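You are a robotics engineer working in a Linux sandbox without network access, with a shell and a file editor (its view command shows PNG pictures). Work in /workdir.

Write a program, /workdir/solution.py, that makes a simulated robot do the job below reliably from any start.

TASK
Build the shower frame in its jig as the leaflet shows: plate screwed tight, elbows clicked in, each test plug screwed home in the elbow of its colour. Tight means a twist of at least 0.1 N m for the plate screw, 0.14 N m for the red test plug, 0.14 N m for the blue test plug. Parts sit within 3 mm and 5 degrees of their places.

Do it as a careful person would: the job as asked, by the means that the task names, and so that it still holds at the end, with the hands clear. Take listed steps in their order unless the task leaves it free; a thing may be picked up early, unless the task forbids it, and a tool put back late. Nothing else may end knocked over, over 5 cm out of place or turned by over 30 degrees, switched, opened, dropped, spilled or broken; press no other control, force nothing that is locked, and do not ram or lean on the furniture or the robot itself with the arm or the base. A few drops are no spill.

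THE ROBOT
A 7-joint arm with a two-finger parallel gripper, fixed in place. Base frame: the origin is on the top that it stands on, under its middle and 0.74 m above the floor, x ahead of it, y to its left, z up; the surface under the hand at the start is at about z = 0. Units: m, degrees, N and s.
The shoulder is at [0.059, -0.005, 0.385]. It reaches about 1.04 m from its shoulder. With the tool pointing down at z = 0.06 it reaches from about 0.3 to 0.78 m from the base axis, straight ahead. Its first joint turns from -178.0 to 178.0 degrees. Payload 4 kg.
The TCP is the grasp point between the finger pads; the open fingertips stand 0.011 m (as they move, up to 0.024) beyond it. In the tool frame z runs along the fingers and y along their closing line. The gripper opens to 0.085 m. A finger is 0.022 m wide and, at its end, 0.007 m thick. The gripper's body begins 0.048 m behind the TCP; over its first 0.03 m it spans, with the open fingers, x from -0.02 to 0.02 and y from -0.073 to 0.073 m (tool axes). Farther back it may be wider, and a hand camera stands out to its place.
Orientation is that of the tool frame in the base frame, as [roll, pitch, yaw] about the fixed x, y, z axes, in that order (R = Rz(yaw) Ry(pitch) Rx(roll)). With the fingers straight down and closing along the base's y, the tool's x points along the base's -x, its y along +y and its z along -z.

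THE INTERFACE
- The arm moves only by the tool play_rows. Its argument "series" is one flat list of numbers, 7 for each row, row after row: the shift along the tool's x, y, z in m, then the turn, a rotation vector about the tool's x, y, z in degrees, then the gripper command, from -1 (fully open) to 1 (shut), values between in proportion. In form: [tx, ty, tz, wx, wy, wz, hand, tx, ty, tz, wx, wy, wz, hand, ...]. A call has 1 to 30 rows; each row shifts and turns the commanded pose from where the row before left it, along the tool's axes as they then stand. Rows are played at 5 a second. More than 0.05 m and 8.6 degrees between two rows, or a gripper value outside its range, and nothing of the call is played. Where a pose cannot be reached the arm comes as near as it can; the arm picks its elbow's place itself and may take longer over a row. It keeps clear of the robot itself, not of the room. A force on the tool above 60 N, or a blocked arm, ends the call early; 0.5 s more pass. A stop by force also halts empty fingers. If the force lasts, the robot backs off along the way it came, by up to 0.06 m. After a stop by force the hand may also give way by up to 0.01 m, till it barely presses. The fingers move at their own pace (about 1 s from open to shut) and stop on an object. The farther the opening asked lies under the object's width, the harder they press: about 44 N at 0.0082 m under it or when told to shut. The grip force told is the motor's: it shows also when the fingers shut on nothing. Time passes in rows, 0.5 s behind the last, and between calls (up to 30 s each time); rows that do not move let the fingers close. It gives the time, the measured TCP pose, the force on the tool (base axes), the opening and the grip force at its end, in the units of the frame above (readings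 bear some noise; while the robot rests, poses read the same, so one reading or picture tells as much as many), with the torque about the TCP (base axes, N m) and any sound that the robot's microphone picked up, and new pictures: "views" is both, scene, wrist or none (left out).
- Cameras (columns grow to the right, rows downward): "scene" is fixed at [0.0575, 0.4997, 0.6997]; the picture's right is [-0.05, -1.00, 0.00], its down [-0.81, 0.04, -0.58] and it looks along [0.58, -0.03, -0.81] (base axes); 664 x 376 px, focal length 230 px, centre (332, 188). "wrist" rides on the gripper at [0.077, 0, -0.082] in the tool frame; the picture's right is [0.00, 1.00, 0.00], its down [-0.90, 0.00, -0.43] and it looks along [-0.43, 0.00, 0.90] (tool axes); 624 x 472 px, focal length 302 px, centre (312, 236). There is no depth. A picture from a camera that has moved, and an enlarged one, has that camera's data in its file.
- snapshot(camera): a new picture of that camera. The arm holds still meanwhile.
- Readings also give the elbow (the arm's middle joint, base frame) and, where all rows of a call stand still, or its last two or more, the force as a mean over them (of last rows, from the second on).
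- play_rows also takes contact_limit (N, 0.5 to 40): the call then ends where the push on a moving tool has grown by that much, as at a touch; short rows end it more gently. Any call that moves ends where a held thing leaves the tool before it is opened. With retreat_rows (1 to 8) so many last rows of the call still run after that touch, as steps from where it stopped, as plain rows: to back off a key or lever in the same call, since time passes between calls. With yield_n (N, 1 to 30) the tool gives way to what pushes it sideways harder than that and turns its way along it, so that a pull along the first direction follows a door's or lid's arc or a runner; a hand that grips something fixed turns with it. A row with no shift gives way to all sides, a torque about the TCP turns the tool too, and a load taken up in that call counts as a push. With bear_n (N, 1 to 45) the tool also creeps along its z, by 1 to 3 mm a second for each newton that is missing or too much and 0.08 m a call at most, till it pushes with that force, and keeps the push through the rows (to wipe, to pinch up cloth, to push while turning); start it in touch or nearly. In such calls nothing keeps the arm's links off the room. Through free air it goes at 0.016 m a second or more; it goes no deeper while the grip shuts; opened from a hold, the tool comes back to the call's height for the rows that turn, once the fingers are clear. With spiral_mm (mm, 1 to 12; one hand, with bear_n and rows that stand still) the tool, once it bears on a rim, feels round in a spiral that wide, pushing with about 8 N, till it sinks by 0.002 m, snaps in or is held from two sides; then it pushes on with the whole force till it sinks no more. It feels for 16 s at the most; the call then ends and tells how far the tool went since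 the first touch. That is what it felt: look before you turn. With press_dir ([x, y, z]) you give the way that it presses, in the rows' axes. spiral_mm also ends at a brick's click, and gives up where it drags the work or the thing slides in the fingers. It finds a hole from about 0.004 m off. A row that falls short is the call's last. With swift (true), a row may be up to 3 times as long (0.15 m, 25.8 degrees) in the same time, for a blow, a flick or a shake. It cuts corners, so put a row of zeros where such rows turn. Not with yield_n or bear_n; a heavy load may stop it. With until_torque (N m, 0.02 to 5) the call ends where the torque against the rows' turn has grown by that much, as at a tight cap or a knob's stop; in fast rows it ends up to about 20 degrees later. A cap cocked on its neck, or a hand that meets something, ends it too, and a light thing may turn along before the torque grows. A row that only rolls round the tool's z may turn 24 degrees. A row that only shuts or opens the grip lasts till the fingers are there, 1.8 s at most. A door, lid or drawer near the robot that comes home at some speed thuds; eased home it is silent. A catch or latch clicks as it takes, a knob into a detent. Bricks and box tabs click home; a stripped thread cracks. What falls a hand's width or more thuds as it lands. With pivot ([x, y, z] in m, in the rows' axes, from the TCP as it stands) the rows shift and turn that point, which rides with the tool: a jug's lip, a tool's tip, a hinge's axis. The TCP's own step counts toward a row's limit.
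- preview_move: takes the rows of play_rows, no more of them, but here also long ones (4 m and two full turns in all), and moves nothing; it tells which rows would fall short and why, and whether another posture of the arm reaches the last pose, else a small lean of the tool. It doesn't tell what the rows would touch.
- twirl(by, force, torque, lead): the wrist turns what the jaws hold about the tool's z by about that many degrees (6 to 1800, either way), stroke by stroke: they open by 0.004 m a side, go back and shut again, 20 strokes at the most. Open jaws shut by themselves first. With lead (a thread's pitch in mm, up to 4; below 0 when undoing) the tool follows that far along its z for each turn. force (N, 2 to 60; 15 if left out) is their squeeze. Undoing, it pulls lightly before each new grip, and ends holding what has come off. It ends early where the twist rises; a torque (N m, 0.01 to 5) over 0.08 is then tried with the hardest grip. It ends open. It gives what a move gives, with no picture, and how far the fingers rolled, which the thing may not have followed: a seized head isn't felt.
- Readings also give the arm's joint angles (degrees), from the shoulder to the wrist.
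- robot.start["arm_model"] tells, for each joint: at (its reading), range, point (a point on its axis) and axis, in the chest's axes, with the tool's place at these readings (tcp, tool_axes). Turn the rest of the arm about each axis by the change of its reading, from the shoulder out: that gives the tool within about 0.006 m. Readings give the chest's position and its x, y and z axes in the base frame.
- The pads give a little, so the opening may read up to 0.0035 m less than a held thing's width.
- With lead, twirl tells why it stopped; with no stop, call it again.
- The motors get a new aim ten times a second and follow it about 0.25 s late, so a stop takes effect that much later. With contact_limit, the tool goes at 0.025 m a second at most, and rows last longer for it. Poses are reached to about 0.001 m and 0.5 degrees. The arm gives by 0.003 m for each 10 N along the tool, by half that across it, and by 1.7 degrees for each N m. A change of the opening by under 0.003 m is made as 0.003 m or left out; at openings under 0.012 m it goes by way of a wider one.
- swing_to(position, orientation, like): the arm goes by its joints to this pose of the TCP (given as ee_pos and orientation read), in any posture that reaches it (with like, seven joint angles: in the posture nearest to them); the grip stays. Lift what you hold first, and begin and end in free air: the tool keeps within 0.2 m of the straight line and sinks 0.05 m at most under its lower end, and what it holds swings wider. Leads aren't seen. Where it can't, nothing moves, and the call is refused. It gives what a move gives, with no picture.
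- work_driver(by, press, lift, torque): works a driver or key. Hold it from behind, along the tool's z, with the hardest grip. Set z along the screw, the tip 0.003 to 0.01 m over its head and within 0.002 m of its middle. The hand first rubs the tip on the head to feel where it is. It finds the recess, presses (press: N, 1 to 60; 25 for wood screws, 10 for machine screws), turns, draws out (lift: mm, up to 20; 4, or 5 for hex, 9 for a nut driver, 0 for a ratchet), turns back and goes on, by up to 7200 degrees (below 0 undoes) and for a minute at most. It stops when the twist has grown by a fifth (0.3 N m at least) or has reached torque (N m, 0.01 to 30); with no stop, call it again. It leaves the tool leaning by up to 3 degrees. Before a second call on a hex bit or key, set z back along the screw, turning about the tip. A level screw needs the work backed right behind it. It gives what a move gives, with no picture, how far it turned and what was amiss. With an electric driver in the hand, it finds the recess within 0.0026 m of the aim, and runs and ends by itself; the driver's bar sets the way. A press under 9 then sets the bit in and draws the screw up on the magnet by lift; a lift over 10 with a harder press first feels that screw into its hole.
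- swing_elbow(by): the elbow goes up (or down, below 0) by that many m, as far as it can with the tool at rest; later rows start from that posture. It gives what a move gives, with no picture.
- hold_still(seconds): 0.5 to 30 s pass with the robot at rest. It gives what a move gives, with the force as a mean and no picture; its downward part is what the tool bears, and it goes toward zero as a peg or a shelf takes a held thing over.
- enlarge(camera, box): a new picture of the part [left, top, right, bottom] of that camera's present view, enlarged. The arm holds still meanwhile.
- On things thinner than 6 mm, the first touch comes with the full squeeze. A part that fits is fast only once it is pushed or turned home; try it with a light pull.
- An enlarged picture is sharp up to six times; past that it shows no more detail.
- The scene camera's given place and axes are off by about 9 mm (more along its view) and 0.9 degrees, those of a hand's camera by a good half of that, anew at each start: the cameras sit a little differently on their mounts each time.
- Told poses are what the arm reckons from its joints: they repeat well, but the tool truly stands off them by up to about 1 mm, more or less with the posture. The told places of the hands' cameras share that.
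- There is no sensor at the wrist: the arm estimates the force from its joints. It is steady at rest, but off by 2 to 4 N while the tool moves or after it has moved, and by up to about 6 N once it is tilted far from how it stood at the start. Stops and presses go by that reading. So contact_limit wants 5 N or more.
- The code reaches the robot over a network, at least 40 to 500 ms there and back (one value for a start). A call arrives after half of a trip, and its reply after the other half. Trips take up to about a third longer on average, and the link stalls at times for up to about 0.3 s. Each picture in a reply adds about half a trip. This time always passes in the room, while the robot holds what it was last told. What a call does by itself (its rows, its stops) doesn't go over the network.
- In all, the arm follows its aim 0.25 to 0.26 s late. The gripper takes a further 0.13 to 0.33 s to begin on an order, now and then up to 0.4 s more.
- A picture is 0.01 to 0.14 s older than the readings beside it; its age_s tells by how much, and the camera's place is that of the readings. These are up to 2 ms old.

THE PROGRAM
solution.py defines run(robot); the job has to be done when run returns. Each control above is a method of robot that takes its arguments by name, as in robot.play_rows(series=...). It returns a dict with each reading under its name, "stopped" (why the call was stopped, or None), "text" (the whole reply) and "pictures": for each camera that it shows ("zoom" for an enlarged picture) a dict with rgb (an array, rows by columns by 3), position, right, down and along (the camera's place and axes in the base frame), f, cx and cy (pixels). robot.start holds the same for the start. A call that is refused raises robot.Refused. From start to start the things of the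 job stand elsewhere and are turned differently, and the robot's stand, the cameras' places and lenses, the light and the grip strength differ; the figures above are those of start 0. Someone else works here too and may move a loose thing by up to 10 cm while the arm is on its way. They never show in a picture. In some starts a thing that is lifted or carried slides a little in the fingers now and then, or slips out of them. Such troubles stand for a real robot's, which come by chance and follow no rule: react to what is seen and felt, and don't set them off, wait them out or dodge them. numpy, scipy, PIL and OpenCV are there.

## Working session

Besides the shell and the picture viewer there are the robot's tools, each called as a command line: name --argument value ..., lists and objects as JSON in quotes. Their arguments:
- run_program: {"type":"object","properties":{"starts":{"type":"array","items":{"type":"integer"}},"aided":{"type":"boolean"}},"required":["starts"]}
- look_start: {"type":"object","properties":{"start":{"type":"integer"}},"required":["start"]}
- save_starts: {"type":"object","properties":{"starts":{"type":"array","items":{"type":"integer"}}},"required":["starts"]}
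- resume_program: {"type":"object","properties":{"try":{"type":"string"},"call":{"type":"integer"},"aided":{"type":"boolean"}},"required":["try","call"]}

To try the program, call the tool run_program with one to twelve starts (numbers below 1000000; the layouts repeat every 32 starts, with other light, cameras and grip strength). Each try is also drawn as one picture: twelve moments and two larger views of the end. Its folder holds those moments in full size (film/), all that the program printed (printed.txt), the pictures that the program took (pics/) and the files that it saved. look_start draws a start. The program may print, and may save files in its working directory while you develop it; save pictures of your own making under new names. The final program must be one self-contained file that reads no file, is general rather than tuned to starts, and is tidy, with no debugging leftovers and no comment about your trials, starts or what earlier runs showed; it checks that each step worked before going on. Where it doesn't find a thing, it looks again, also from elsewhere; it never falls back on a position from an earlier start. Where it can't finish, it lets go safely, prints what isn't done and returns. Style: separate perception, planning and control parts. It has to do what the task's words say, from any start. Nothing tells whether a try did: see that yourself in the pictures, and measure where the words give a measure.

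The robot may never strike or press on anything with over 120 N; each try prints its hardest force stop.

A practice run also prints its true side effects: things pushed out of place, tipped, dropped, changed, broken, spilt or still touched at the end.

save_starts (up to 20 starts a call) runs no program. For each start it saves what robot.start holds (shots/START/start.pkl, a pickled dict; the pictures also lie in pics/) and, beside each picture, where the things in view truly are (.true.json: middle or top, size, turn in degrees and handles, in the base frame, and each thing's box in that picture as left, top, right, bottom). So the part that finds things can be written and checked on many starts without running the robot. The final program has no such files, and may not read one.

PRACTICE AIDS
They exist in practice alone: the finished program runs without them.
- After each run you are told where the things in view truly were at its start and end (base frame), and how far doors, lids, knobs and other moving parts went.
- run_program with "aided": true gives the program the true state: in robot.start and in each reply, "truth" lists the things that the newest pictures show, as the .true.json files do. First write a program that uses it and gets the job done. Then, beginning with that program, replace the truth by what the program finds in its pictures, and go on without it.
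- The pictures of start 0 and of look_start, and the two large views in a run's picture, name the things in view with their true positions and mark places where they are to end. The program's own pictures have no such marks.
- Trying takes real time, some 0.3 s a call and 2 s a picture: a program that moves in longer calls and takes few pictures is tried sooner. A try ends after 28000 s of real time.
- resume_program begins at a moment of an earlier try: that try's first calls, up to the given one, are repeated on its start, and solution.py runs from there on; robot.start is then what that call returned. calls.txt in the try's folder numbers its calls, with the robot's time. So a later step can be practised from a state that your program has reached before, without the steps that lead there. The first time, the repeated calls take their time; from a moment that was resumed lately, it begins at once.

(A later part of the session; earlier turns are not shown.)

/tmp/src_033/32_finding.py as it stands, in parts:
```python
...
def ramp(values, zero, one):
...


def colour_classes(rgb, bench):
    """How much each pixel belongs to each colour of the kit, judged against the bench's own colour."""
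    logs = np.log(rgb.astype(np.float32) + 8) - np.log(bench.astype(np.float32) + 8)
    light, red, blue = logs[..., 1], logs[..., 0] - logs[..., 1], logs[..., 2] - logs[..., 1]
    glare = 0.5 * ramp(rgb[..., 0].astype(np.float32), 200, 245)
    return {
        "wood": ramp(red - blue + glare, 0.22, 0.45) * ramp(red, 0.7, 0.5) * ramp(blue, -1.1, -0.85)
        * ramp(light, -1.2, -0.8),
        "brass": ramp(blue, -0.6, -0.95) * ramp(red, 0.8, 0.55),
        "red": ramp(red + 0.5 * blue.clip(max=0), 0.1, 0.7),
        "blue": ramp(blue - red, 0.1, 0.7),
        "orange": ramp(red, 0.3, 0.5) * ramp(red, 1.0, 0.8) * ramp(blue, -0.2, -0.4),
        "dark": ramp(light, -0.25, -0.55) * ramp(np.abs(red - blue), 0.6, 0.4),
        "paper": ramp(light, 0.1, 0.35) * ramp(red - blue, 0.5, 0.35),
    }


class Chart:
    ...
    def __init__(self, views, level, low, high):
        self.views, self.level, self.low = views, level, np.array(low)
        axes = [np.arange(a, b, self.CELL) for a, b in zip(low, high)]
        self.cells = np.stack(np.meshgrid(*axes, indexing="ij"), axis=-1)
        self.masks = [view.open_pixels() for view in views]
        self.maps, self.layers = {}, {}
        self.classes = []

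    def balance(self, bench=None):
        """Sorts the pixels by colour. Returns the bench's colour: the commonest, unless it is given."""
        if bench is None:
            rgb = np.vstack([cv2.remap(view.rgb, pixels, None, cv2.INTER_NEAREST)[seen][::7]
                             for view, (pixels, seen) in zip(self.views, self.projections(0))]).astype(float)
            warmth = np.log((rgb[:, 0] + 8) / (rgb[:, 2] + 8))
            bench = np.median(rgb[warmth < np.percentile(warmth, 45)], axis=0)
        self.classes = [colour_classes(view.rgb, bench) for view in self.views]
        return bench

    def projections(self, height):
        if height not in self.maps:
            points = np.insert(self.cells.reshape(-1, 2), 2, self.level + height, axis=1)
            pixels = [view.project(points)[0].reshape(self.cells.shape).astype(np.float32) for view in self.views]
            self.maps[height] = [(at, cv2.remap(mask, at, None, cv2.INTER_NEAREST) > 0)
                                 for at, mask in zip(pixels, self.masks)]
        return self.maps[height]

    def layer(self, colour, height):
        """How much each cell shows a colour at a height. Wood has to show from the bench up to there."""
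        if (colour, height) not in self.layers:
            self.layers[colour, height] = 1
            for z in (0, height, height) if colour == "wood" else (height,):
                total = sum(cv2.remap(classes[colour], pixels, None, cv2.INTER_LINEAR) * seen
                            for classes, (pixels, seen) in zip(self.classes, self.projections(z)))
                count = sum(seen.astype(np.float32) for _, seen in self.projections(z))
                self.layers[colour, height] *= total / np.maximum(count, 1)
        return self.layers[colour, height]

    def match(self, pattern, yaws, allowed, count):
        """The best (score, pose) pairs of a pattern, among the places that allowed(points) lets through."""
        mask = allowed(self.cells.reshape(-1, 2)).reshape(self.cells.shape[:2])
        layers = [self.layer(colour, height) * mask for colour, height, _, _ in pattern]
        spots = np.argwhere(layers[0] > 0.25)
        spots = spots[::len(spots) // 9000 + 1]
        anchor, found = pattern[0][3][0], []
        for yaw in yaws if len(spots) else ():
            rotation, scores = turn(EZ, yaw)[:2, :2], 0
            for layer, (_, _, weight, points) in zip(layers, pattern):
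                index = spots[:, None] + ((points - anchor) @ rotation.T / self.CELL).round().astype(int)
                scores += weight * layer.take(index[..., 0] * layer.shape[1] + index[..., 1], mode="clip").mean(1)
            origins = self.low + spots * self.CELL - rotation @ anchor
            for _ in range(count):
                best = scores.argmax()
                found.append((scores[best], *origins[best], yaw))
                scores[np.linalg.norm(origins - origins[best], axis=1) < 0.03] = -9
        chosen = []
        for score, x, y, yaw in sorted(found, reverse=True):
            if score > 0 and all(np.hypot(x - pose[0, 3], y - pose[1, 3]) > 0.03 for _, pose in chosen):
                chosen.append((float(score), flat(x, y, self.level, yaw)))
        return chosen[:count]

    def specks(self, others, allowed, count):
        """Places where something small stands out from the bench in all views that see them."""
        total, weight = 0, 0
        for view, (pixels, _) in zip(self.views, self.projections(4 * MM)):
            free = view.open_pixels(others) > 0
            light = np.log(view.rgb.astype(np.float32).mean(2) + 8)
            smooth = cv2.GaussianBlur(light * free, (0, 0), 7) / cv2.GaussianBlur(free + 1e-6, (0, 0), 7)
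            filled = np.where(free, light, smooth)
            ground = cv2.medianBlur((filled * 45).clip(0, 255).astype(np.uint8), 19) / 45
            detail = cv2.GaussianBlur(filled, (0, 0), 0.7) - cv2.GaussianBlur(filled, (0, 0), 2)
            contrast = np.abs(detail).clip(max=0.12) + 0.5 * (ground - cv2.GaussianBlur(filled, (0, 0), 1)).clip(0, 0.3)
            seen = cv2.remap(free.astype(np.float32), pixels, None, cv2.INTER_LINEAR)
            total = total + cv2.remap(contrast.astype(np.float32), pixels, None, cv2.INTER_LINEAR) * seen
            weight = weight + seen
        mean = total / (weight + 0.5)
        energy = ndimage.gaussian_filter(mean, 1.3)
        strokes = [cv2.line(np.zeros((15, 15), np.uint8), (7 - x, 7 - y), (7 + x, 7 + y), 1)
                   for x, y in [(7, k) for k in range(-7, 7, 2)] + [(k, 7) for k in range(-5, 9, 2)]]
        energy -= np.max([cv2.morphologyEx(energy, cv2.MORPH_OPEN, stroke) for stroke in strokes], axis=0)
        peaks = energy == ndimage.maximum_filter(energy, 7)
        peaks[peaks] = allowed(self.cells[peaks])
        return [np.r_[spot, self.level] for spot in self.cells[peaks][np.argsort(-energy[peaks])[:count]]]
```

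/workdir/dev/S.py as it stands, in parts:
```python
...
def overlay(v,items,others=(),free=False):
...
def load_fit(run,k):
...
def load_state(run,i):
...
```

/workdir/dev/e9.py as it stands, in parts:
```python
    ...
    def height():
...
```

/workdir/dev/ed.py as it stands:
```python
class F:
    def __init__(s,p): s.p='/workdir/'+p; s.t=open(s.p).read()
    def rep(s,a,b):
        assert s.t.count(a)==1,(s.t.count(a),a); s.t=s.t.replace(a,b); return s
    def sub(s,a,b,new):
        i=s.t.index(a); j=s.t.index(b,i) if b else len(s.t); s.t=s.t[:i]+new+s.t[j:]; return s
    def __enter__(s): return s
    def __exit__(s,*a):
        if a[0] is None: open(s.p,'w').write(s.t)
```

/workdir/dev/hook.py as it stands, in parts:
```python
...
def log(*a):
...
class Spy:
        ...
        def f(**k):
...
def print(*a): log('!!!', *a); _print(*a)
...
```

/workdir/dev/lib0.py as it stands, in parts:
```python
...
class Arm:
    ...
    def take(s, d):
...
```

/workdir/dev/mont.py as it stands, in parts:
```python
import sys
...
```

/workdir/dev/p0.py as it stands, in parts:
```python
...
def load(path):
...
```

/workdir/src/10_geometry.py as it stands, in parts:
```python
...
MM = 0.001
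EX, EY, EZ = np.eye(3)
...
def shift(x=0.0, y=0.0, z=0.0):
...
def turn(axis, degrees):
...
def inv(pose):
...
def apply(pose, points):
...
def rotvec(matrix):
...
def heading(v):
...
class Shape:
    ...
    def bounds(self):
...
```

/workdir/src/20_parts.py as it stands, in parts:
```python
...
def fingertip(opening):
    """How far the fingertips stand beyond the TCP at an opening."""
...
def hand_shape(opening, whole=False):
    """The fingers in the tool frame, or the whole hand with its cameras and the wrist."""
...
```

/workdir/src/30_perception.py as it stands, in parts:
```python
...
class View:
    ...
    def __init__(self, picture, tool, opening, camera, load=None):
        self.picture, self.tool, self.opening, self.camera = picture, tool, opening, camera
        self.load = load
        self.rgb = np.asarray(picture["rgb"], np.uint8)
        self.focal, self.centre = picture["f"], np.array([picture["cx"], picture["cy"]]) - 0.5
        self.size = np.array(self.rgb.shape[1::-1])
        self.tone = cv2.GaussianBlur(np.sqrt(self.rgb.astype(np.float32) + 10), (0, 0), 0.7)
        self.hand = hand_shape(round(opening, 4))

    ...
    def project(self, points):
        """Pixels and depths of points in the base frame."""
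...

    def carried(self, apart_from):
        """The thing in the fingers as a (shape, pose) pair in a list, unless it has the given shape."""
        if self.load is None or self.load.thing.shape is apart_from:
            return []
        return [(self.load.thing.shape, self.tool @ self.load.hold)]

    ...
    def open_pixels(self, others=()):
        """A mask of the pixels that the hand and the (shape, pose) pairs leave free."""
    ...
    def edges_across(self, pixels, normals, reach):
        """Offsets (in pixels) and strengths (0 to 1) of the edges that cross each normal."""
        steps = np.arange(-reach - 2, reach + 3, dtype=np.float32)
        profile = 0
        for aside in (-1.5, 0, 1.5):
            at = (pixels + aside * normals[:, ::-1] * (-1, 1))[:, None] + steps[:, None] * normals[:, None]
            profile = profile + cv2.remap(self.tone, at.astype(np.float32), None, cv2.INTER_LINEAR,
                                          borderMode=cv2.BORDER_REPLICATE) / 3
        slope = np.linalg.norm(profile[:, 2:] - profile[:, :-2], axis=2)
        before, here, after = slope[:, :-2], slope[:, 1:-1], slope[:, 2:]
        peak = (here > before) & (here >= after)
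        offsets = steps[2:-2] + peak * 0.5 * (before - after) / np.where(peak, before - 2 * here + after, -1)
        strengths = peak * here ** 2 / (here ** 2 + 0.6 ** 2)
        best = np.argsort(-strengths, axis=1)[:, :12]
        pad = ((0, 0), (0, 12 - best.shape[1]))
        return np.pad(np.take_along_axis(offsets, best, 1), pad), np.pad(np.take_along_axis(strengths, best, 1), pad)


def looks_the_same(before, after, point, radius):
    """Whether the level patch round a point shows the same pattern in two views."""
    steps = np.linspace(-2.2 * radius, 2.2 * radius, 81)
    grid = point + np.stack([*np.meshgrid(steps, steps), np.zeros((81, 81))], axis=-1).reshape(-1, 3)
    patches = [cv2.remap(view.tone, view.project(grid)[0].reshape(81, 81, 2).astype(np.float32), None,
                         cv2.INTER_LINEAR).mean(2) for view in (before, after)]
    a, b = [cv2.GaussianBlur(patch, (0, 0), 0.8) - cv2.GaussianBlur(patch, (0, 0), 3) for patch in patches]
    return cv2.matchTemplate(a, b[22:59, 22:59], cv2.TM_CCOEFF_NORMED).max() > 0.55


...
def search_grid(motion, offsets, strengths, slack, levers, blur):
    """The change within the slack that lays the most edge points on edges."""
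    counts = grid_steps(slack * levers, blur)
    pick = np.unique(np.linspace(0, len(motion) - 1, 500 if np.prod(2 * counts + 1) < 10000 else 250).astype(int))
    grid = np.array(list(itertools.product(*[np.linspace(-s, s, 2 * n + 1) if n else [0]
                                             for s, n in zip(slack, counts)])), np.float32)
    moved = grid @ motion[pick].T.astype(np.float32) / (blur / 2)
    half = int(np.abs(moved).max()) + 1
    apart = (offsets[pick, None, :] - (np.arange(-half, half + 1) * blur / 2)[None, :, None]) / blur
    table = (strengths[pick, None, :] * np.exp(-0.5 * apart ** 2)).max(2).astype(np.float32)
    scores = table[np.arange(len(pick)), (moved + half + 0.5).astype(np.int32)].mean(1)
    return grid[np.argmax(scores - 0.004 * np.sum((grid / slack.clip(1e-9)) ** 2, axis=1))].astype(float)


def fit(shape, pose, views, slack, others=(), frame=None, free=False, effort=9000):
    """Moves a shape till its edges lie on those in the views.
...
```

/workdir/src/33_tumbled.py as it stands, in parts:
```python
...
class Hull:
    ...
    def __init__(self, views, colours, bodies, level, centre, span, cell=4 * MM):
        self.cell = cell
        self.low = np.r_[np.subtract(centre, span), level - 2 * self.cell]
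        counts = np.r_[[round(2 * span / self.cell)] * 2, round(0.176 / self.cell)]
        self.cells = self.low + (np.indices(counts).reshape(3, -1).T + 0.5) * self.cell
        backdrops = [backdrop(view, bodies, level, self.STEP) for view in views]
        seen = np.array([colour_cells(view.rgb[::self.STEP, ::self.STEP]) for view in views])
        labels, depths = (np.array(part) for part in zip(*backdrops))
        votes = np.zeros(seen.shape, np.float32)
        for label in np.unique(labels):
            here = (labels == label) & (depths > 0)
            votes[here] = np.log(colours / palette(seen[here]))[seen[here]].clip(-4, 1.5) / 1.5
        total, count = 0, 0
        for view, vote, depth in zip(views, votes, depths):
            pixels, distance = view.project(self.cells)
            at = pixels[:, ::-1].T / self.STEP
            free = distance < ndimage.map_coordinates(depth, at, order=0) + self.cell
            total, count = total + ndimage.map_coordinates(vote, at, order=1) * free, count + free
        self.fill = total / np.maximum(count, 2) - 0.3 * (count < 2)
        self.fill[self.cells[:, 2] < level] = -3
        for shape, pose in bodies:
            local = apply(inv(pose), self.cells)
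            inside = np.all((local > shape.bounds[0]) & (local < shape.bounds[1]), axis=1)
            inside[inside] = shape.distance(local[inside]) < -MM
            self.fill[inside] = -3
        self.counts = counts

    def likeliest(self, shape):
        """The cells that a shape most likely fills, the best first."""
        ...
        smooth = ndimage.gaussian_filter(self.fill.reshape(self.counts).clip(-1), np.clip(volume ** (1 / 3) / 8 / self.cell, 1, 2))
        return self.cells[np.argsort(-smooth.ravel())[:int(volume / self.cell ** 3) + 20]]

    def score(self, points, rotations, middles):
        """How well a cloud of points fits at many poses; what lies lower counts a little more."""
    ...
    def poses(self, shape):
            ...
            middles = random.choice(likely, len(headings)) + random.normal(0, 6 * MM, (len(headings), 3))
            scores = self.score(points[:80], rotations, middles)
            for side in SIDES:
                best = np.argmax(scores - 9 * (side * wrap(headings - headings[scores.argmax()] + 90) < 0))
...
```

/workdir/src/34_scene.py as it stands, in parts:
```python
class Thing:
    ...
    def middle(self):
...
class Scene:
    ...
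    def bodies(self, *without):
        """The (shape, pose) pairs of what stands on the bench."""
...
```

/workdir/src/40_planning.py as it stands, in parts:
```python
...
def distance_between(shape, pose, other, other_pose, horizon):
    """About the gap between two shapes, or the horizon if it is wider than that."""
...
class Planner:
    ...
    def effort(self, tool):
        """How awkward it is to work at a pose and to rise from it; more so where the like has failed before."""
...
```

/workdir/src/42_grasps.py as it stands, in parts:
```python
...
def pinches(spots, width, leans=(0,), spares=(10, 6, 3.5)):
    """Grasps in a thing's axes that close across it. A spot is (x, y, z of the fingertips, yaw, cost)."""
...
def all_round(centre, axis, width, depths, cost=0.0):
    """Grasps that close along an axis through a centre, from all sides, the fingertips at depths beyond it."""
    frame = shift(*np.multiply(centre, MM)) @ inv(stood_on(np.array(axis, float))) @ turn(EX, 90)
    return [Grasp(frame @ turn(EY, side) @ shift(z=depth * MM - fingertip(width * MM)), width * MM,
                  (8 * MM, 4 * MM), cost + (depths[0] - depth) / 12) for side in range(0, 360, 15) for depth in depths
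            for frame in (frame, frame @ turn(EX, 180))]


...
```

```bash
cd /workdir/dev && python - <<'E'
from ed import F
with F('src/32_finding.py') as f:
    f.rep('''    """How much each pixel belongs to each colour of the kit, judged against the bench's own colour."""''',
          '''    """How much (0 to 255) each pixel belongs to each colour of the kit, judged against the bench's own colour."""''')
    f.rep('''    return {
        "wood"''','''    classes = {
        "wood"''')
    f.rep('''ramp(red - blue, 0.5, 0.35),
    }
''','''ramp(red - blue, 0.5, 0.35),
    }
    return {colour: (255 * share).astype(np.uint8) for colour, share in classes.items()}
''')
    f.sub('        self.masks = [view.open','    def match(','''        self.masks = [view.open_pixels() for view in views]
        self.classes, self.layers = [], {}

    def balance(self, bench=None):
        """Sorts the pixels by colour. Returns the bench's colour: the commonest, unless it is given."""
        if bench is None:
            rgb = np.vstack([self.drawn(view, view.rgb, 0)[self.drawn(view, mask, 0) > 127][::23]
                             for view, mask in zip(self.views, self.masks)]).astype(float)
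            warmth = np.log((rgb[:, 0] + 8) / (rgb[:, 2] + 8))
            bench = np.median(rgb[warmth < np.percentile(warmth, 45)], axis=0)
        self.classes = [colour_classes(view.rgb, bench) for view in self.views]
        return bench

    def drawn(self, view, picture, height):
        """A picture of a view as it falls on the chart's cells at a height."""
        cells = np.array([(0, self.CELL, self.low[0]), (self.CELL, 0, self.low[1]), (0, 0, self.level + height), (0, 0, 1)])
        lens = np.array([(view.focal, 0, view.centre[0]), (0, view.focal, view.centre[1]), (0, 0, 1)])
        return cv2.warpPerspective(picture, lens @ inv(view.pose)[:3] @ cells, self.cells.shape[1::-1],
                                   flags=cv2.INTER_LINEAR | cv2.WARP_INVERSE_MAP)

    def layer(self, colour, height):
        """How much each cell shows a colour at a height. Wood has to show from the bench up to there."""
        if (colour, height) not in self.layers:
            self.layers[colour, height] = 1
            for z in (0, height, height) if colour == "wood" else (height,):
                total, count = np.zeros((2, *self.cells.shape[:2]), np.float32)
                for view, classes, mask in zip(self.views, self.classes, self.masks):
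                    total += self.drawn(view, classes[colour] & mask, z)
                    count += self.drawn(view, mask, z)
                self.layers[colour, height] *= total / np.maximum(count, 255)
        return self.layers[colour, height]

''')
    f.rep('''        for view, (pixels, _) in zip(self.views, self.projections(4 * MM)):
''','''        for view in self.views:
''')
    f.rep('''            seen = cv2.remap(free.astype(np.float32), pixels, None, cv2.INTER_LINEAR)
            total = total + cv2.remap(contrast.astype(np.float32), pixels, None, cv2.INTER_LINEAR) * seen
''','''            seen = self.drawn(view, free.astype(np.float32), 4 * MM)
            total = total + self.drawn(view, contrast.astype(np.float32), 4 * MM) * seen
''')
with F('src/30_perception.py') as f:
    f.rep('''        self.tone = cv2.GaussianBlur(np.sqrt(self.rgb.astype(np.float32) + 10), (0, 0), 0.7)
''','''        self.tones = (4000 * cv2.GaussianBlur(np.sqrt(self.rgb.astype(np.float32) + 10), (0, 0), 0.7)).astype(np.uint16)
''')
    f.rep('''    def carried(self''','''    def tone(self, pixels):
        """The colours at a grid of pixels, on a scale on which the grain is about even."""
        return cv2.remap(self.tones, pixels.astype(np.float32), None, cv2.INTER_LINEAR,
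                         borderMode=cv2.BORDER_REPLICATE) / np.float32(4000)

    def carried(self''')
    f.rep('''            profile = profile + cv2.remap(self.tone, at.astype(np.float32), None, cv2.INTER_LINEAR,
                                          borderMode=cv2.BORDER_REPLICATE) / 3
''','''            profile = profile + self.tone(at) / 3
''')
    f.sub('    patches = [cv2.remap(view.tone','    a, b = [cv2','''    patches = [view.tone(view.project(grid)[0].reshape(81, 81, 2)).mean(2) for view in (before, after)]
''')
    f.sub('    grid = np.array(list(itertools.product(*[np.linspace(-s','    return grid[np.argmax','''    axes = [np.linspace(-s, s, 2 * n + 1) if n else [0] for s, n in zip(slack, counts)]
    grid = np.stack(np.meshgrid(*axes, indexing="ij"), axis=-1).reshape(-1, 6).astype(np.float32)
    rates = motion[pick].T.astype(np.float32) / np.float32(blur / 2)
    half = int((np.abs(grid).max(0) @ np.abs(rates)).max()) + 1
    apart = (offsets[pick, None, :] - (np.arange(-half, half + 1) * blur / 2)[None, :, None]) / blur
    table = (strengths[pick, None, :] * np.exp(-0.5 * apart ** 2)).max(2).astype(np.float32)
    middles = np.arange(len(pick), dtype=np.float32) * table.shape[1] + np.float32(half + 0.5)
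    scores = np.concatenate([table.take((grid[i:i + 500] @ rates + middles).astype(np.int32)).mean(1)
                             for i in range(0, len(grid), 500)])
''')
with F('src/33_tumbled.py') as f:
    f.rep('''            scores = self.score(points[:80], rotations, middles)
''','''            scores = np.concatenate([self.score(points[:80], rotations[i:i + 1000], middles[i:i + 1000])
                                     for i in range(0, len(headings), 1000)])
''')
    f.rep('''        total, count = 0, 0
        for view, vote, depth in zip(views, votes, depths):
            pixels, distance = view.project(self.cells)
            at = pixels[:, ::-1].T / self.STEP
            free = distance < ndimage.map_coordinates(depth, at, order=0) + self.cell
            total, count = total + ndimage.map_coordinates(vote, at, order=1) * free, count + free
        self.fill = total / np.maximum(count, 2) - 0.3 * (count < 2)
        self.fill[self.cells[:, 2] < level] = -3
        for shape, pose in bodies:
            local = apply(inv(pose), self.cells)
            inside = np.all((local > shape.bounds[0]) & (local < shape.bounds[1]), axis=1)
            inside[inside] = shape.distance(local[inside]) < -MM
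            self.fill[inside] = -3
        self.counts = counts
''','''
        def filling(cells):
            total, count = 0, 0
            for view, vote, depth in zip(views, votes, depths):
                pixels, distance = view.project(cells)
                at = pixels[:, ::-1].T / self.STEP
                free = distance < ndimage.map_coordinates(depth, at, order=0) + cell
                total, count = total + ndimage.map_coordinates(vote, at, order=1) * free, count + free
            fill = np.where(cells[:, 2] < level, -3, total / np.maximum(count, 2) - 0.3 * (count < 2))
            for shape, pose in bodies:
                local = apply(inv(pose), cells)
                inside = np.all((local > shape.bounds[0]) & (local < shape.bounds[1]), axis=1)
                inside[inside] = shape.distance(local[inside]) < -MM
                fill[inside] = -3
            return fill

        count = np.prod(self.counts)
        self.fill = np.concatenate([filling(self.places(part)) for part in np.array_split(np.arange(count), 20)])

    def places(self, numbers):
        return self.low + (np.transpose(np.unravel_index(numbers, self.counts)) + 0.5) * self.cell
''')
    f.rep('''        counts = np.r_[[round(2 * span / self.cell)] * 2, round(0.176 / self.cell)]
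        self.cells = self.low + (np.indices(counts).reshape(3, -1).T + 0.5) * self.cell
''','''        self.counts = np.r_[[round(2 * span / self.cell)] * 2, round(0.176 / self.cell)]
''')
    f.rep('self.cells[np.argsort(-smooth.ravel())[:int(volume / self.cell ** 3) + 20]]','self.places(np.argsort(-smooth.ravel())[:int(volume / self.cell ** 3) + 20])')
with F('src/42_grasps.py') as f:
    f.rep('''            for frame in (frame, frame @ turn(EX, 180))]''','''            for frame in (across, across @ turn(EX, 180))]''')
    f.rep('''    frame = shift(*np.multiply(centre, MM))''','''    across = shift(*np.multiply(centre, MM))''')
E
python t20.py
```

```text
import 101 MB peak; now 101 cpu 1
views 136 MB peak; now 136 cpu 1
cal 214 MB peak; now 150 cpu 4
chart 214 MB peak; now 195 cpu 4
search 229 MB peak; now 208 cpu 21
[[296.0, 215.5], [629.4, 176.9], [378.5, 559.1], [261.7, 448.8], [283.4, 705.6], [266.8, -35.9], [481.4, 90.3], [476.3, 284.7], [326.2, -164.4], [241.6, -103.9], [441.0, -90.9], [450.6, -231.0], [292.2, -265.4]]
[[0.4630000000000007, 0.1520000000000009], [0.4540000000000007, -0.18099999999999938], [0.3880000000000006, -0.3039999999999995], [0.17200000000000043, -0.06699999999999928]]
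specks 249 MB peak; now 204 cpu 21
True [155.25 649.36  19.44] 71.45358498839572 89.8337325124843
anyhow 249 MB peak; now 205 cpu 40
```

```bash
cd /workdir && dev/L 034_start116 5 | grep -v "^  #" | cut -c1-330 | head -30; echo; dev/L 034_start118 4 | tail -22 | cut -c1-200;  dev/L 034_start120 4 | tail -22 | grep -v "File\|\^\^" | cut -c1-200
```

```text
=== 5 mixer plate on the drilled noggin (call 123,cpu 44)
 fit35 refit mixer plate s0.61 n799 (458.2 225.6 -2.8 y-88.47 t0.0) d[ 0.34  0.43 -3.38][0.   0.   0.13]
 fit36 refit mixer plate s0.66 n764 (458.1 225.3 -1.2 y-88.45 t0.0) d[ 0.24 -0.06  1.63][0.   0.   0.02]
 fit37 weigh_up mixer plate s0.65 n451 (457.8 224.4 10.6 y-87.67 t2.3) d[ 0.15 -0.37 -0.59][-1.89 -0.84  0.66]
 fit38 weigh_up mixer plate s0.64 n451 (457.7 224.4 10.5 y-87.67 t2.6) d[ 0.02 -0.06 -0.1 ][-0.31 -0.09  0.  ]
 fit39 weigh_up mixer plate s0.65 n448 (356.1 165.4 97.5 y-89.46 t0.4) d[ 0.1  -0.15 -0.25][-0.16 -0.18 -0.06]
 fit40 weigh_up mixer plate s0.63 n450 (356.0 165.4 97.4 y-89.48 t0.5) d[ 0.08 -0.06 -0.1 ][-0.13 -0.04 -0.02]
 fit41 refit drilled noggin s0.65 n285 (355.3 166.1 46.7 y90.36 t0.0) d[-0.42  0.79  0.79][0.  0.  0.1]
 fit42 refit mixer plate s0.54 n1708 (356.7 165.9 75.9 y-89.81 t1.9) d[ 0.15  1.38 -2.8 ][ 1.9  -0.23 -0.17]
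!!! mixer plate on the drilled noggin: the mixer plate doesn't sit in its place
 hunt mixer plate (356.7 165.9 75.9 y-89.81 t1.9)
  guess hunt01 [0.36 0.17] 0.25
   -> [0.12 0.04 0.15] cpu 1
  search_anyhow hunt02 [0.12 0.04] 0.18444
   -> False cpu 30
  guess hunt03 [0.29 0.16] 0.7
   -> [-0.1   0.38  0.1 ] cpu 3
  search_anyhow hunt04 [-0.1   0.38] 0.18444
   -> False cpu 31
  truth mixer plate [0.357,0.166,0.088] -90.0 t0;
!!! mixer plate on the drilled noggin: can't find the mixer plate
 hunt mixer plate (356.7 165.9 75.9 y-89.81 t1.9)
  guess hunt05 [0.36 0.17] 0.25
   -> [0.36 0.13 0.11] cpu 1
  search_anyhow hunt06 [0.36 0.13] 0.18444
   -> False cpu 30
  guess hunt07 [0.29 0.16] 0.7
   -> [-0.1  0.4  0.1] cpu 3
  search_anyhow hunt08 [-0.1  0.4] 0.18444
   -> False cpu 30

                                                                               ~~~~~~~~~^^^^^^^^^^^^
  File "solution.py",line 2195,in attempt
    step()
    ~~~~^^
  File "solution.py",line 1926,in fit_noggin
    self.install(noggin,noggin_grasps(),seats,scene.studs,0.045,0.035,tries,peeks,above=7 * MM)
    ~~~~~~~~~~~~^^^^^^^^^^^^^^^^^^^^^^^^^^^^^^^^^^^^^^^^^^^^^^^^^^^^^^^^^^^^^^^^^^^^^^^^^^^^^^^^^^^^^^^
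  File "solution.py",line 1888,in install
    number = self.fetch(thing,grasps,seats())
  File "solution.py",line 1705,in fetch
    grasp,spots = planner.way_to_clear(thing,tumbled_grasps(thing.name))
                                               ~~~~~~~~~~~~~~^^^^^^^^^^^^
  File "solution.py",line 1406,in tumbled_grasps
    for grasp in all_round((x,0,16),axis,width,(6,-1,-7),abs(x) / 25)]
                 ~~~~~~~~~^^^^^^^^^^^^^^^^^^^^^^^^^^^^^^^^^^^^^^^^^^^^^^^^^^^
  File "solution.py",line 1392,in all_round
    for frame in (frame,frame @ turn(EX,180))]
                  ^^^^^
UnboundLocalError: cannot access local variable 'frame' where it is not associated with a value

!!! UnboundLocalError: cannot access local variable 'frame' where it is not associated with a value

    step()
    self.install(noggin,noggin_grasps(),seats,scene.studs,0.045,0.035,tries,peeks,above=7 * MM)
    number = self.fetch(thing,grasps,seats())
    grasp,spots = planner.way_to_clear(thing,tumbled_grasps(thing.name))
    for grasp in all_round((x,0,16),axis,width,(6,-1,-7),abs(x) / 25)]
    for frame in (frame,frame @ turn(EX,180))]
UnboundLocalError: cannot access local variable 'frame' where it is not associated with a value

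!!! UnboundLocalError: cannot access local variable 'frame' where it is not associated with a value
```

```bash
cd /workdir/dev && cat > t21.py <<'E'
from fake import *
for run in ('034_start118','034_start120'):
    st,sc,pl=load_state(run,4); th=sc.clip_noggin
    print(run,apply(inv(sc.jig.pose),th.middle)*1e3,heading(th.pose[:3,0]), sc.jig.pose[2,3],th.pose[2,3])
    for spot in [(0,0,7),(0,0,17),(0,0,20),(0,0,23),(-20,0,20),(20,0,20)]:
        g=pinches([(*spot,0,0)],45)
        for gg in g:
            tool=th.pose@gg.tool
            if not np.isfinite(pl.effort(tool)): continue
            print(spot,round(pl.effort(tool),1),{t.name[:9]:round(1e3*d,1) for t in sc.things if t is not th and t.pose is not None for d in [distance_between(hand_shape(0.052,True),tool,t.shape,t.pose,0.01)] if d<0.006})
E
python t21.py; python - <<'E'
import sys; sys.path.insert(0,'/workdir/dev')
from S import *
th,p0,p1,V,sc=load_fit('034_start116',42)
ims=[]
for v in V:
    for p in (p1,):
        im=overlay(v,[(th.shape,p)],sc.bodies(th)); c=v.project(th.middle[None])[0][0].astype(int)
        ims.append(im[max(0,c[1]-150):c[1]+150,max(0,c[0]-200):c[0]+200])
grid(ims,2,600)
E
```

```text
034_start118 [-47.85 215.9   29.15] -0.14704308203804103 -0.0005326944805723564 0.00011936096318082567
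(0, 0, 7) 0.0 {'jig': np.float64(-1.7), 'first stu': np.float64(-4.0)}
(0, 0, 7) 0.7 {'jig': np.float64(-1.7), 'first stu': np.float64(-4.0)}
(0, 0, 17) 0.0 {'jig': np.float64(3.7), 'first stu': np.float64(-0.9)}
(0, 0, 17) 0.7 {'jig': np.float64(3.7), 'first stu': np.float64(-0.9)}
(0, 0, 20) 0.0 {'first stu': np.float64(-0.0)}
(0, 0, 20) 0.7 {'first stu': np.float64(-0.0)}
(0, 0, 23) 0.0 {'first stu': np.float64(0.7)}
(0, 0, 23) 0.7 {'first stu': np.float64(0.7)}
(-20, 0, 20) 0.0 {'first stu': np.float64(-0.0)}
(-20, 0, 20) 0.6 {'first stu': np.float64(-0.0)}
(20, 0, 20) 0.0 {'jig': np.float64(5.8), 'first stu': np.float64(-0.0)}
(20, 0, 20) 0.8 {'jig': np.float64(5.8), 'first stu': np.float64(-0.0)}
034_start120 [-25.96 218.49  28.57] -4.013004915566273 -0.0002420261532676115 -0.0001744049570719386
(0, 0, 7) 0.4 {'jig': np.float64(-0.9), 'first stu': np.float64(-2.3)}
(0, 0, 7) 1.6 {'jig': np.float64(-0.9), 'first stu': np.float64(-2.3)}
(0, 0, 17) 0.5 {'jig': np.float64(3.1), 'first stu': np.float64(0.8)}
(0, 0, 17) 1.7 {'jig': np.float64(3.1), 'first stu': np.float64(0.8)}
(0, 0, 20) 0.5 {'first stu': np.float64(1.7)}
(0, 0, 20) 1.7 {'first stu': np.float64(1.7)}
(0, 0, 23) 0.5 {'first stu': np.float64(2.2)}
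(0, 0, 23) 1.7 {'first stu': np.float64(2.2)}
(-20, 0, 20) 0.8 {'first stu': np.float64(3.0)}
(-20, 0, 20) 1.9 {'first stu': np.float64(3.0)}
(20, 0, 20) 0.1 {'first stu': np.float64(0.2)}
(20, 0, 20) 1.5 {'first stu': np.float64(0.2)}
```

View /tmp/a.png

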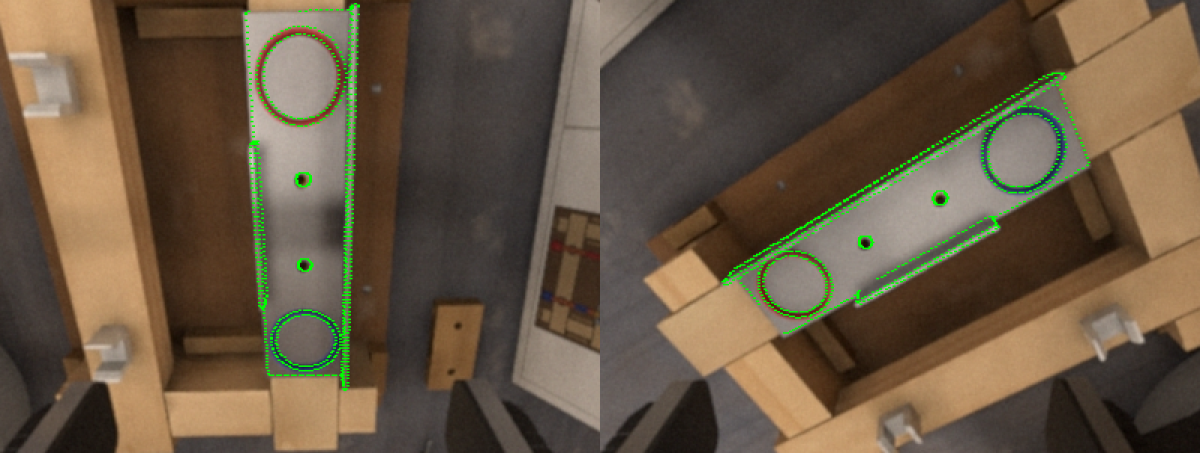

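```bash
cd /workdir && for r in 112 114 115 113; do echo == $r; dev/L 034_start$r 5 13 | grep "^===\|mixer plate s\|truth" | sed 's/truth.*\(mixer plate[^;]*;\).*/\1/; s/ d\[.*//' | grep -v weigh_up | cut -c1-90 | tr '\n' '|' | sed 's/===/\n/g; s/refit mixer plate//g; s/(call[^)]*)//g'; echo; done; dev/L 034_start114 1 2 | cut -c1-170 | tail -n +9 | head -32
```

```text
== 112

 5 mixer plate on the drilled noggin | fit37  s0.80 n797 (475.8 285.0 -2.6 y-94.82 t0.0)| fit38  s0.72 n786 (475.3 284.1 -1.2 y-94.84 t0.0)| fit44  s0.72 n1776 (357.3 216.3 76.7 y-90.44 t0.1)|  mixer plate [0.357,0.216,0.088] -90.0 t0;|
 6 first plate screw in its insert |  mixer plate [0.357,0.216,0.088] -90.0 t0;| fit57  s0.78 n1031 (357.3 216.3 77.7 y-90.45 t0.0)|  mixer plate [0.357,0.216,0.088] -90.0 t0;|
 7 second plate screw in its insert |  mixer plate [0.357,0.216,0.088] -90.0 t0;| fit78  s0.77 n1013 (357.0 215.8 77.7 y-90.24 t0.0)|  mixer plate [0.357,0.216,0.088] -90.0 t0;|
 8 mixer plate square | fit87  s0.73 n914 (357.5 215.7 77.7 y-90.23 t0.0)|  mixer plate [0.357,0.216,0.088] -90.0 t0;|
 9 first plate screw tight |  mixer plate [0.355,0.215,0.087] -92.0 t0;|
 10 second plate screw tight |  mixer plate [0.356,0.215,0.087] -92.0 t0;|
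 11 red elbow clicked in | fit116  s0.65 n1657 (355.8 215.7 77.7 y-91.62 t0.0)|  mixer plate [0.356,0.215,0.087] -92.0 t0;|
 12 blue elbow clicked in | fit125  s0.69 n1096 (356.3 215.4 77.7 y-91.69 t0.0)|  mixer plate [0.356,0.215,0.088] -92.0 t0;|
== 114

 5 mixer plate on the drilled noggin | fit42  s0.74 n797 (494.1 248.6 -2.1 y-88.67 t0.0)| fit43  s0.72 n772 (493.9 248.7 -1.1 y-88.70 t0.0)| fit49  s0.75 n1776 (355.8 215.4 76.3 y-90.46 t0.5)|  mixer plate [0.356,0.216,0.088] -90.0 t0;|
 6 first plate screw in its insert |  mixer plate [0.356,0.216,0.088] -90.0 t0;| fit58  s0.76 n1031 (355.8 215.4 78.0 y-90.52 t0.0)|  mixer plate [0.356,0.216,0.088] -90.0 t0;|
 7 second plate screw in its insert |  mixer plate [0.356,0.216,0.088] -90.0 t0;| fit79  s0.75 n1001 (356.3 215.5 78.0 y-90.42 t0.0)|  mixer plate [0.356,0.216,0.088] -90.0 t0;|
 8 mixer plate square | fit88  s0.73 n909 (356.5 215.5 78.0 y-90.35 t0.0)|  mixer plate [0.356,0.216,0.088] -90.0 t0;|
 9 first plate screw tight |  mixer plate [0.356,0.215,0.087] -91.0 t0;|
 10 second plate screw tight |  mixer plate [0.356,0.214,0.087] -91.0 t0;|
 11 red elbow clicked in | fit115  s0.66 n1585 (355.6 213.5 78.0 y-90.93 t0.0)|  mixer plate [0.356,0.214,0.087] -91.0 t0;|
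 12 blue elbow clicked in | fit124  s0.68 n1069 (355.8 213.6 78.0 y-90.94 t0.0)|  mixer plate [0.356,0.215,0.088] -91.0 t0;|
== 115

 5 mixer plate on the drilled noggin | fit35  s0.80 n799 (488.0 139.0 -1.4 y-88.06 t0.0)| fit36  s0.71 n760 (487.6 139.1 -1.0 y-88.07 t0.0)| fit42  s0.75 n1771 (357.4 65.2 78.4 y-90.06 t0.6)|  mixer plate [0.357,0.066,0.088] -90.0 t0;|
 6 first plate screw in its insert |  mixer plate [0.357,0.066,0.088] -90.0 t0;| fit51  s0.58 n955 (356.8 65.6 78.2 y-90.02 t0.0)|  mixer plate [0.357,0.066,0.088] -90.0 t0;|
 7 second plate screw in its insert |  mixer plate [0.357,0.066,0.088] -90.0 t0;| fit72  s0.55 n935 (356.9 65.5 78.2 y-90.10 t0.0)|  mixer plate [0.358,0.065,0.088] -90.0 t0;|
 8 mixer plate square | fit81  s0.72 n916 (357.7 65.0 78.2 y-90.12 t0.0)|  mixer plate [0.358,0.065,0.088] -90.0 t0;|
 9 first plate screw tight |  mixer plate [0.356,0.066,0.087] -89.0 t0;|
 10 second plate screw tight |  mixer plate [0.355,0.066,0.087] -89.0 t0;|
 11 red elbow clicked in | fit108  s0.70 n1530 (354.8 65.4 78.2 y-89.12 t0.0)|  mixer plate [0.355,0.066,0.087] -89.0 t0;|
 12 blue elbow clicked in | fit117  s0.69 n1071 (355.0 65.3 78.2 y-89.14 t0.0)|  mixer plate [0.356,0.066,0.088] -89.0 t0;|
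== 113

 5 mixer plate on the drilled noggin | fit39  s0.76 n799 (466.0 220.1 -1.5 y-85.25 t0.0)| fit40  s0.80 n865 (466.2 220.0 0.2 y-85.29 t0.0)| fit46  s0.76 n1733 (355.3 167.1 77.0 y-89.87 t0.5)|  mixer plate [0.356,0.167,0.088] -90.0 t0;|
 6 first plate screw in its insert |  mixer plate [0.356,0.167,0.088] -90.0 t0;| fit55  s0.66 n944 (355.3 166.8 79.1 y-89.95 t0.0)|  mixer plate [0.356,0.167,0.088] -90.0 t0;|
 7 second plate screw in its insert |  mixer plate [0.356,0.167,0.088] -90.0 t0;| fit76  s0.64 n924 (354.7 167.8 79.1 y-89.77 t0.0)| fit77  s0.70 n746 (355.8 166.0 79.1 y-89.62 t0.0)|  mixer plate [0.356,0.166,0.088] -90.0 t0;|
 8 mixer plate square | fit86  s0.70 n906 (355.9 166.5 79.1 y-89.74 t0.0)|  mixer plate [0.356,0.166,0.088] -90.0 t0;|
 9 first plate screw tight |  mixer plate [0.355,0.165,0.087] -90.0 t0;|
 10 second plate screw tight |  mixer plate [0.354,0.165,0.087] -90.0 t0;|
 11 red elbow clicked in | fit113  s0.67 n1625 (353.6 165.4 79.1 y-89.41 t0.0)|  mixer plate [0.355,0.165,0.087] -90.0 t0;|
 12 blue elbow clicked in | fit122  s0.73 n1133 (354.2 166.2 79.1 y-89.66 t0.0)|  mixer plate [0.355,0.165,0.088] -90.0 t0;|
  #33 p 1  t55.5 [261.4,-2.3,61.9] [179.8,24.3,-7.6] F[-0.4,0.7,1.0] w38.1 g46
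  #34 p 5  t57.4 [261.6,-2.4,74.1] [179.8,24.2,-7.6] F[0.2,0.5,-0.6] w38.1 g46
 fit3 weigh_up second stud s0.76 n220 (256.5 -2.0 12.3 y-7.50 t0.2) d[ 0.14 -0.74  0.02][-0.15  0.15 -0.12]
 fit4 weigh_up second stud s0.76 n220 (256.5 -2.0 12.3 y-7.50 t0.2) d[ 0.03 -0.01  0.01][-0.02 -0.    0.  ]
  #36 p 18  t63.4 [301.1,144.0,131.2] [179.8,24.2,-0.4] F[-0.6,0.7,-1.4] w38.1 g46
  #38 p 14  t67.8 [299.9,79.1,116.6] [179.8,24.2,-0.4] F[-0.7,0.7,-1.1] w38.1 g46
 fit5 weigh_up second stud s0.34 n207 (296.6 80.3 53.9 y1.03 t2.0) d[ 1.82  1.41 -0.88][-0.88 -1.82  1.3 ]
 fit6 weigh_up second stud s0.50 n221 (299.8 80.0 52.9 y0.76 t1.6) d[ 3.13 -0.3  -1.1 ][ 0.11  0.41 -0.26]
 fit7 refit jig s0.79 n417 (295.2 214.1 -0.5 y-0.11 t0.0) d[-0.22  0.02 -0.43][ 0.    0.   -0.01]
  #40 p 6  t70.7 [296.3,76.9,100.2] [-179.5,25.4,-0.9] F[-0.1,1.4,-0.2] w38.1 g46
  #41 p 15 {cl10} t73.4 [296.7,78.4,91.6] [-179.5,25.8,-0.7] F[1.2,0.6,-1.4] w38.1 g46 stopped in row 9: contact
  #42 p 5  t75.3 [296.2,78.6,100.0] [-179.5,25.8,-0.7] F[0.8,-0.1,-3.7] w38.1 g46
  #43 p 15 {cl10} t77.8 [296.4,78.9,91.8] [-179.4,25.8,-0.7] F[1.6,0.3,-1.4] w38.1 g47 stopped in row 8: contact
  #44 p 5  t79.7 [298.3,77.4,100.6] [-179.2,25.7,-1.0] F[0.9,0.7,-0.7] w38.1 g46
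  #45 p 15 {cl10} t82.2 [298.4,78.2,91.7] [-179.1,25.7,-1.0] F[-0.5,-0.4,-1.1] w38.1 g46 stopped in row 8: contact
  #46 p 5  t84.1 [298.2,77.8,100.2] [-179.2,25.6,-1.0] F[1.3,-0.1,-2.9] w38.1 g46
  #47 p 4  t85.8 [298.6,79.0,99.9] [-179.2,25.7,-1.0] F[1.1,-0.5,-2.9] w38.1 g46
  #48 p 15 {cl10} t88.4 [298.0,78.8,91.8] [-179.3,25.7,-1.0] F[0.2,-0.9,-0.3] w38.1 g46 stopped in row 8: contact
  #49 p 5  t90.3 [296.6,78.9,99.9] [-179.2,25.6,-1.0] F[-0.1,0.1,-2.1] w38.1 g46
  #50 p 15 {cl10} t92.8 [296.0,78.5,92.0] [-179.2,25.7,-1.0] F[1.1,1.2,-1.2] w38.1 g46 stopped in row 8: contact
  #51 p 5  t94.6 [295.3,78.1,99.5] [-178.9,25.6,-0.8] F[-0.1,1.4,-1.4] w38.1 g47
  #52 p 4  t96.2 [294.5,77.0,100.8] [-178.9,25.4,-0.3] F[0.0,2.2,0.4] w38.1 g46
  #53 p 15 {cl10} t98.7 [294.7,77.7,92.3] [-178.9,25.5,-0.4] F[0.4,2.7,1.0] w38.1 g46 stopped in row 8: contact
  #54 p 5  t100.6 [296.0,77.0,98.5] [-178.4,25.7,-0.1] F[-0.3,6.4,-4.5] w38.1 g46
  #55 p 4  t102.2 [296.4,76.9,99.6] [-178.3,25.5,-0.1] F[-0.3,7.7,-5.2] w38.1 g47
  #56 p 4  t103.9 [296.9,75.8,102.0] [-178.8,25.5,-0.4] F[-0.8,7.2,-0.7] w38.1 g46
  #57 p 16 {cl10} t105.6 [296.5,75.7,102.1] [-178.9,25.3,-0.4] F[-1.0,1.0,-2.0] w38.1 g45 stopped in row 4: contact
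!!! right stud in the jig: the second stud stays 24 mm over its seat
  #58 p 23  t112.8 [322.3,-205.4,82.4] [-179.1,25.3,21.5] F[0.6,0.2,-0.7] w38.1 g46
  #59 p 10 {cl7} t115.4 [323.2,-205.7,67.7] [-179.3,24.9,21.4] F[1.6,1.2,-1.2] w38.1 g46 stopped in row 9: contact
  #60 p 1  t116.8 [322.4,-205.4,67.7] [-179.1,25.5,21.5] F[0.5,-0.3,0.2] w48.3 g0
  #61 p 6  t118.8 [322.3,-205.9,117.4] [-179.1,25.5,21.5] F[0.5,-1.1,-0.1] w48.3 g0
```

```bash
cd /workdir/dev && python - <<'E'
from S import *
ims=[]
for k in (4,6):
    th,p0,p1,V,sc=load_fit('034_start114',k); ims.append(overlay(V[0],[(th.shape,p1)]))
v=V[0]; pads=v.tool@shift(z=fingertip(v.opening)-0.01); hold=v.load.hold
for sl in [(12,1.5,12,1.5,10,1.5),(25,1.5,15,1.5,20,1.5)]:
  for e in (9000,60000):
    r=fit(th.shape,v.tool@hold,V,(sl[0]*MM,sl[1]*MM,sl[2]*MM,*sl[3:]),frame=pads,effort=e); d=inv(v.tool@hold)@r.pose; print(sl,e,round(r.support,2),r.count,d[:3,3]*1e3,np.degrees(rotvec(d)))
ims.append(overlay(V[0],[(th.shape,r.pose)]))
grid(ims,3,440)
E
grep -h weigh_up ../runs/03[34]_*/log.txt | awk '{k=$3" "$4; for(i=1;i<=NF;i++) if($i ~ /^s0\./) s=substr($i,2); print k, s}' | sed 's/first //; s/second //; s/red //; s/blue //; s/ s0.[0-9]*//' | python -c "
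import sys,collections
d=collections.defaultdict(list)
for l in sys.stdin: p=l.split(); d[p[0]].append(float(p[-1]))
for k,v in d.items(): print(k,len(v),sorted(v)[:8],sorted(v)[len(v)//2])"
```

```text
(12, 1.5, 12, 1.5, 10, 1.5) 9000 0.74 224 [-0.38 -0.22 -5.84] [-0.2   0.59 -0.02]
(12, 1.5, 12, 1.5, 10, 1.5) 60000 0.74 224 [-0.38 -0.22 -5.84] [-0.19  0.59 -0.02]
(25, 1.5, 15, 1.5, 20, 1.5) 9000 0.74 224 [-0.38 -0.22 -5.84] [-0.2   0.59 -0.02]
(25, 1.5, 15, 1.5, 20, 1.5) 60000 0.74 224 [-0.38 -0.22 -5.84] [-0.2   0.59 -0.02]
stud 142 [0.34, 0.5, 0.53, 0.55, 0.62, 0.63, 0.63, 0.64] 0.8
drilled 68 [0.71, 0.86, 0.87, 0.87, 0.87, 0.87, 0.88, 0.89] 0.94
clip 60 [0.45, 0.52, 0.69, 0.69, 0.7, 0.71, 0.72, 0.72] 0.84
mixer 52 [0.63, 0.63, 0.64, 0.64, 0.64, 0.65, 0.65, 0.65] 0.75
plate 178 [0.46, 0.53, 0.53, 0.54, 0.54, 0.54, 0.55, 0.56] 0.76
elbow 68 [0.71, 0.71, 0.72, 0.72, 0.72, 0.73, 0.73, 0.74] 0.79
test 64 [0.56, 0.59, 0.59, 0.6, 0.61, 0.62, 0.62, 0.63] 0.67
```

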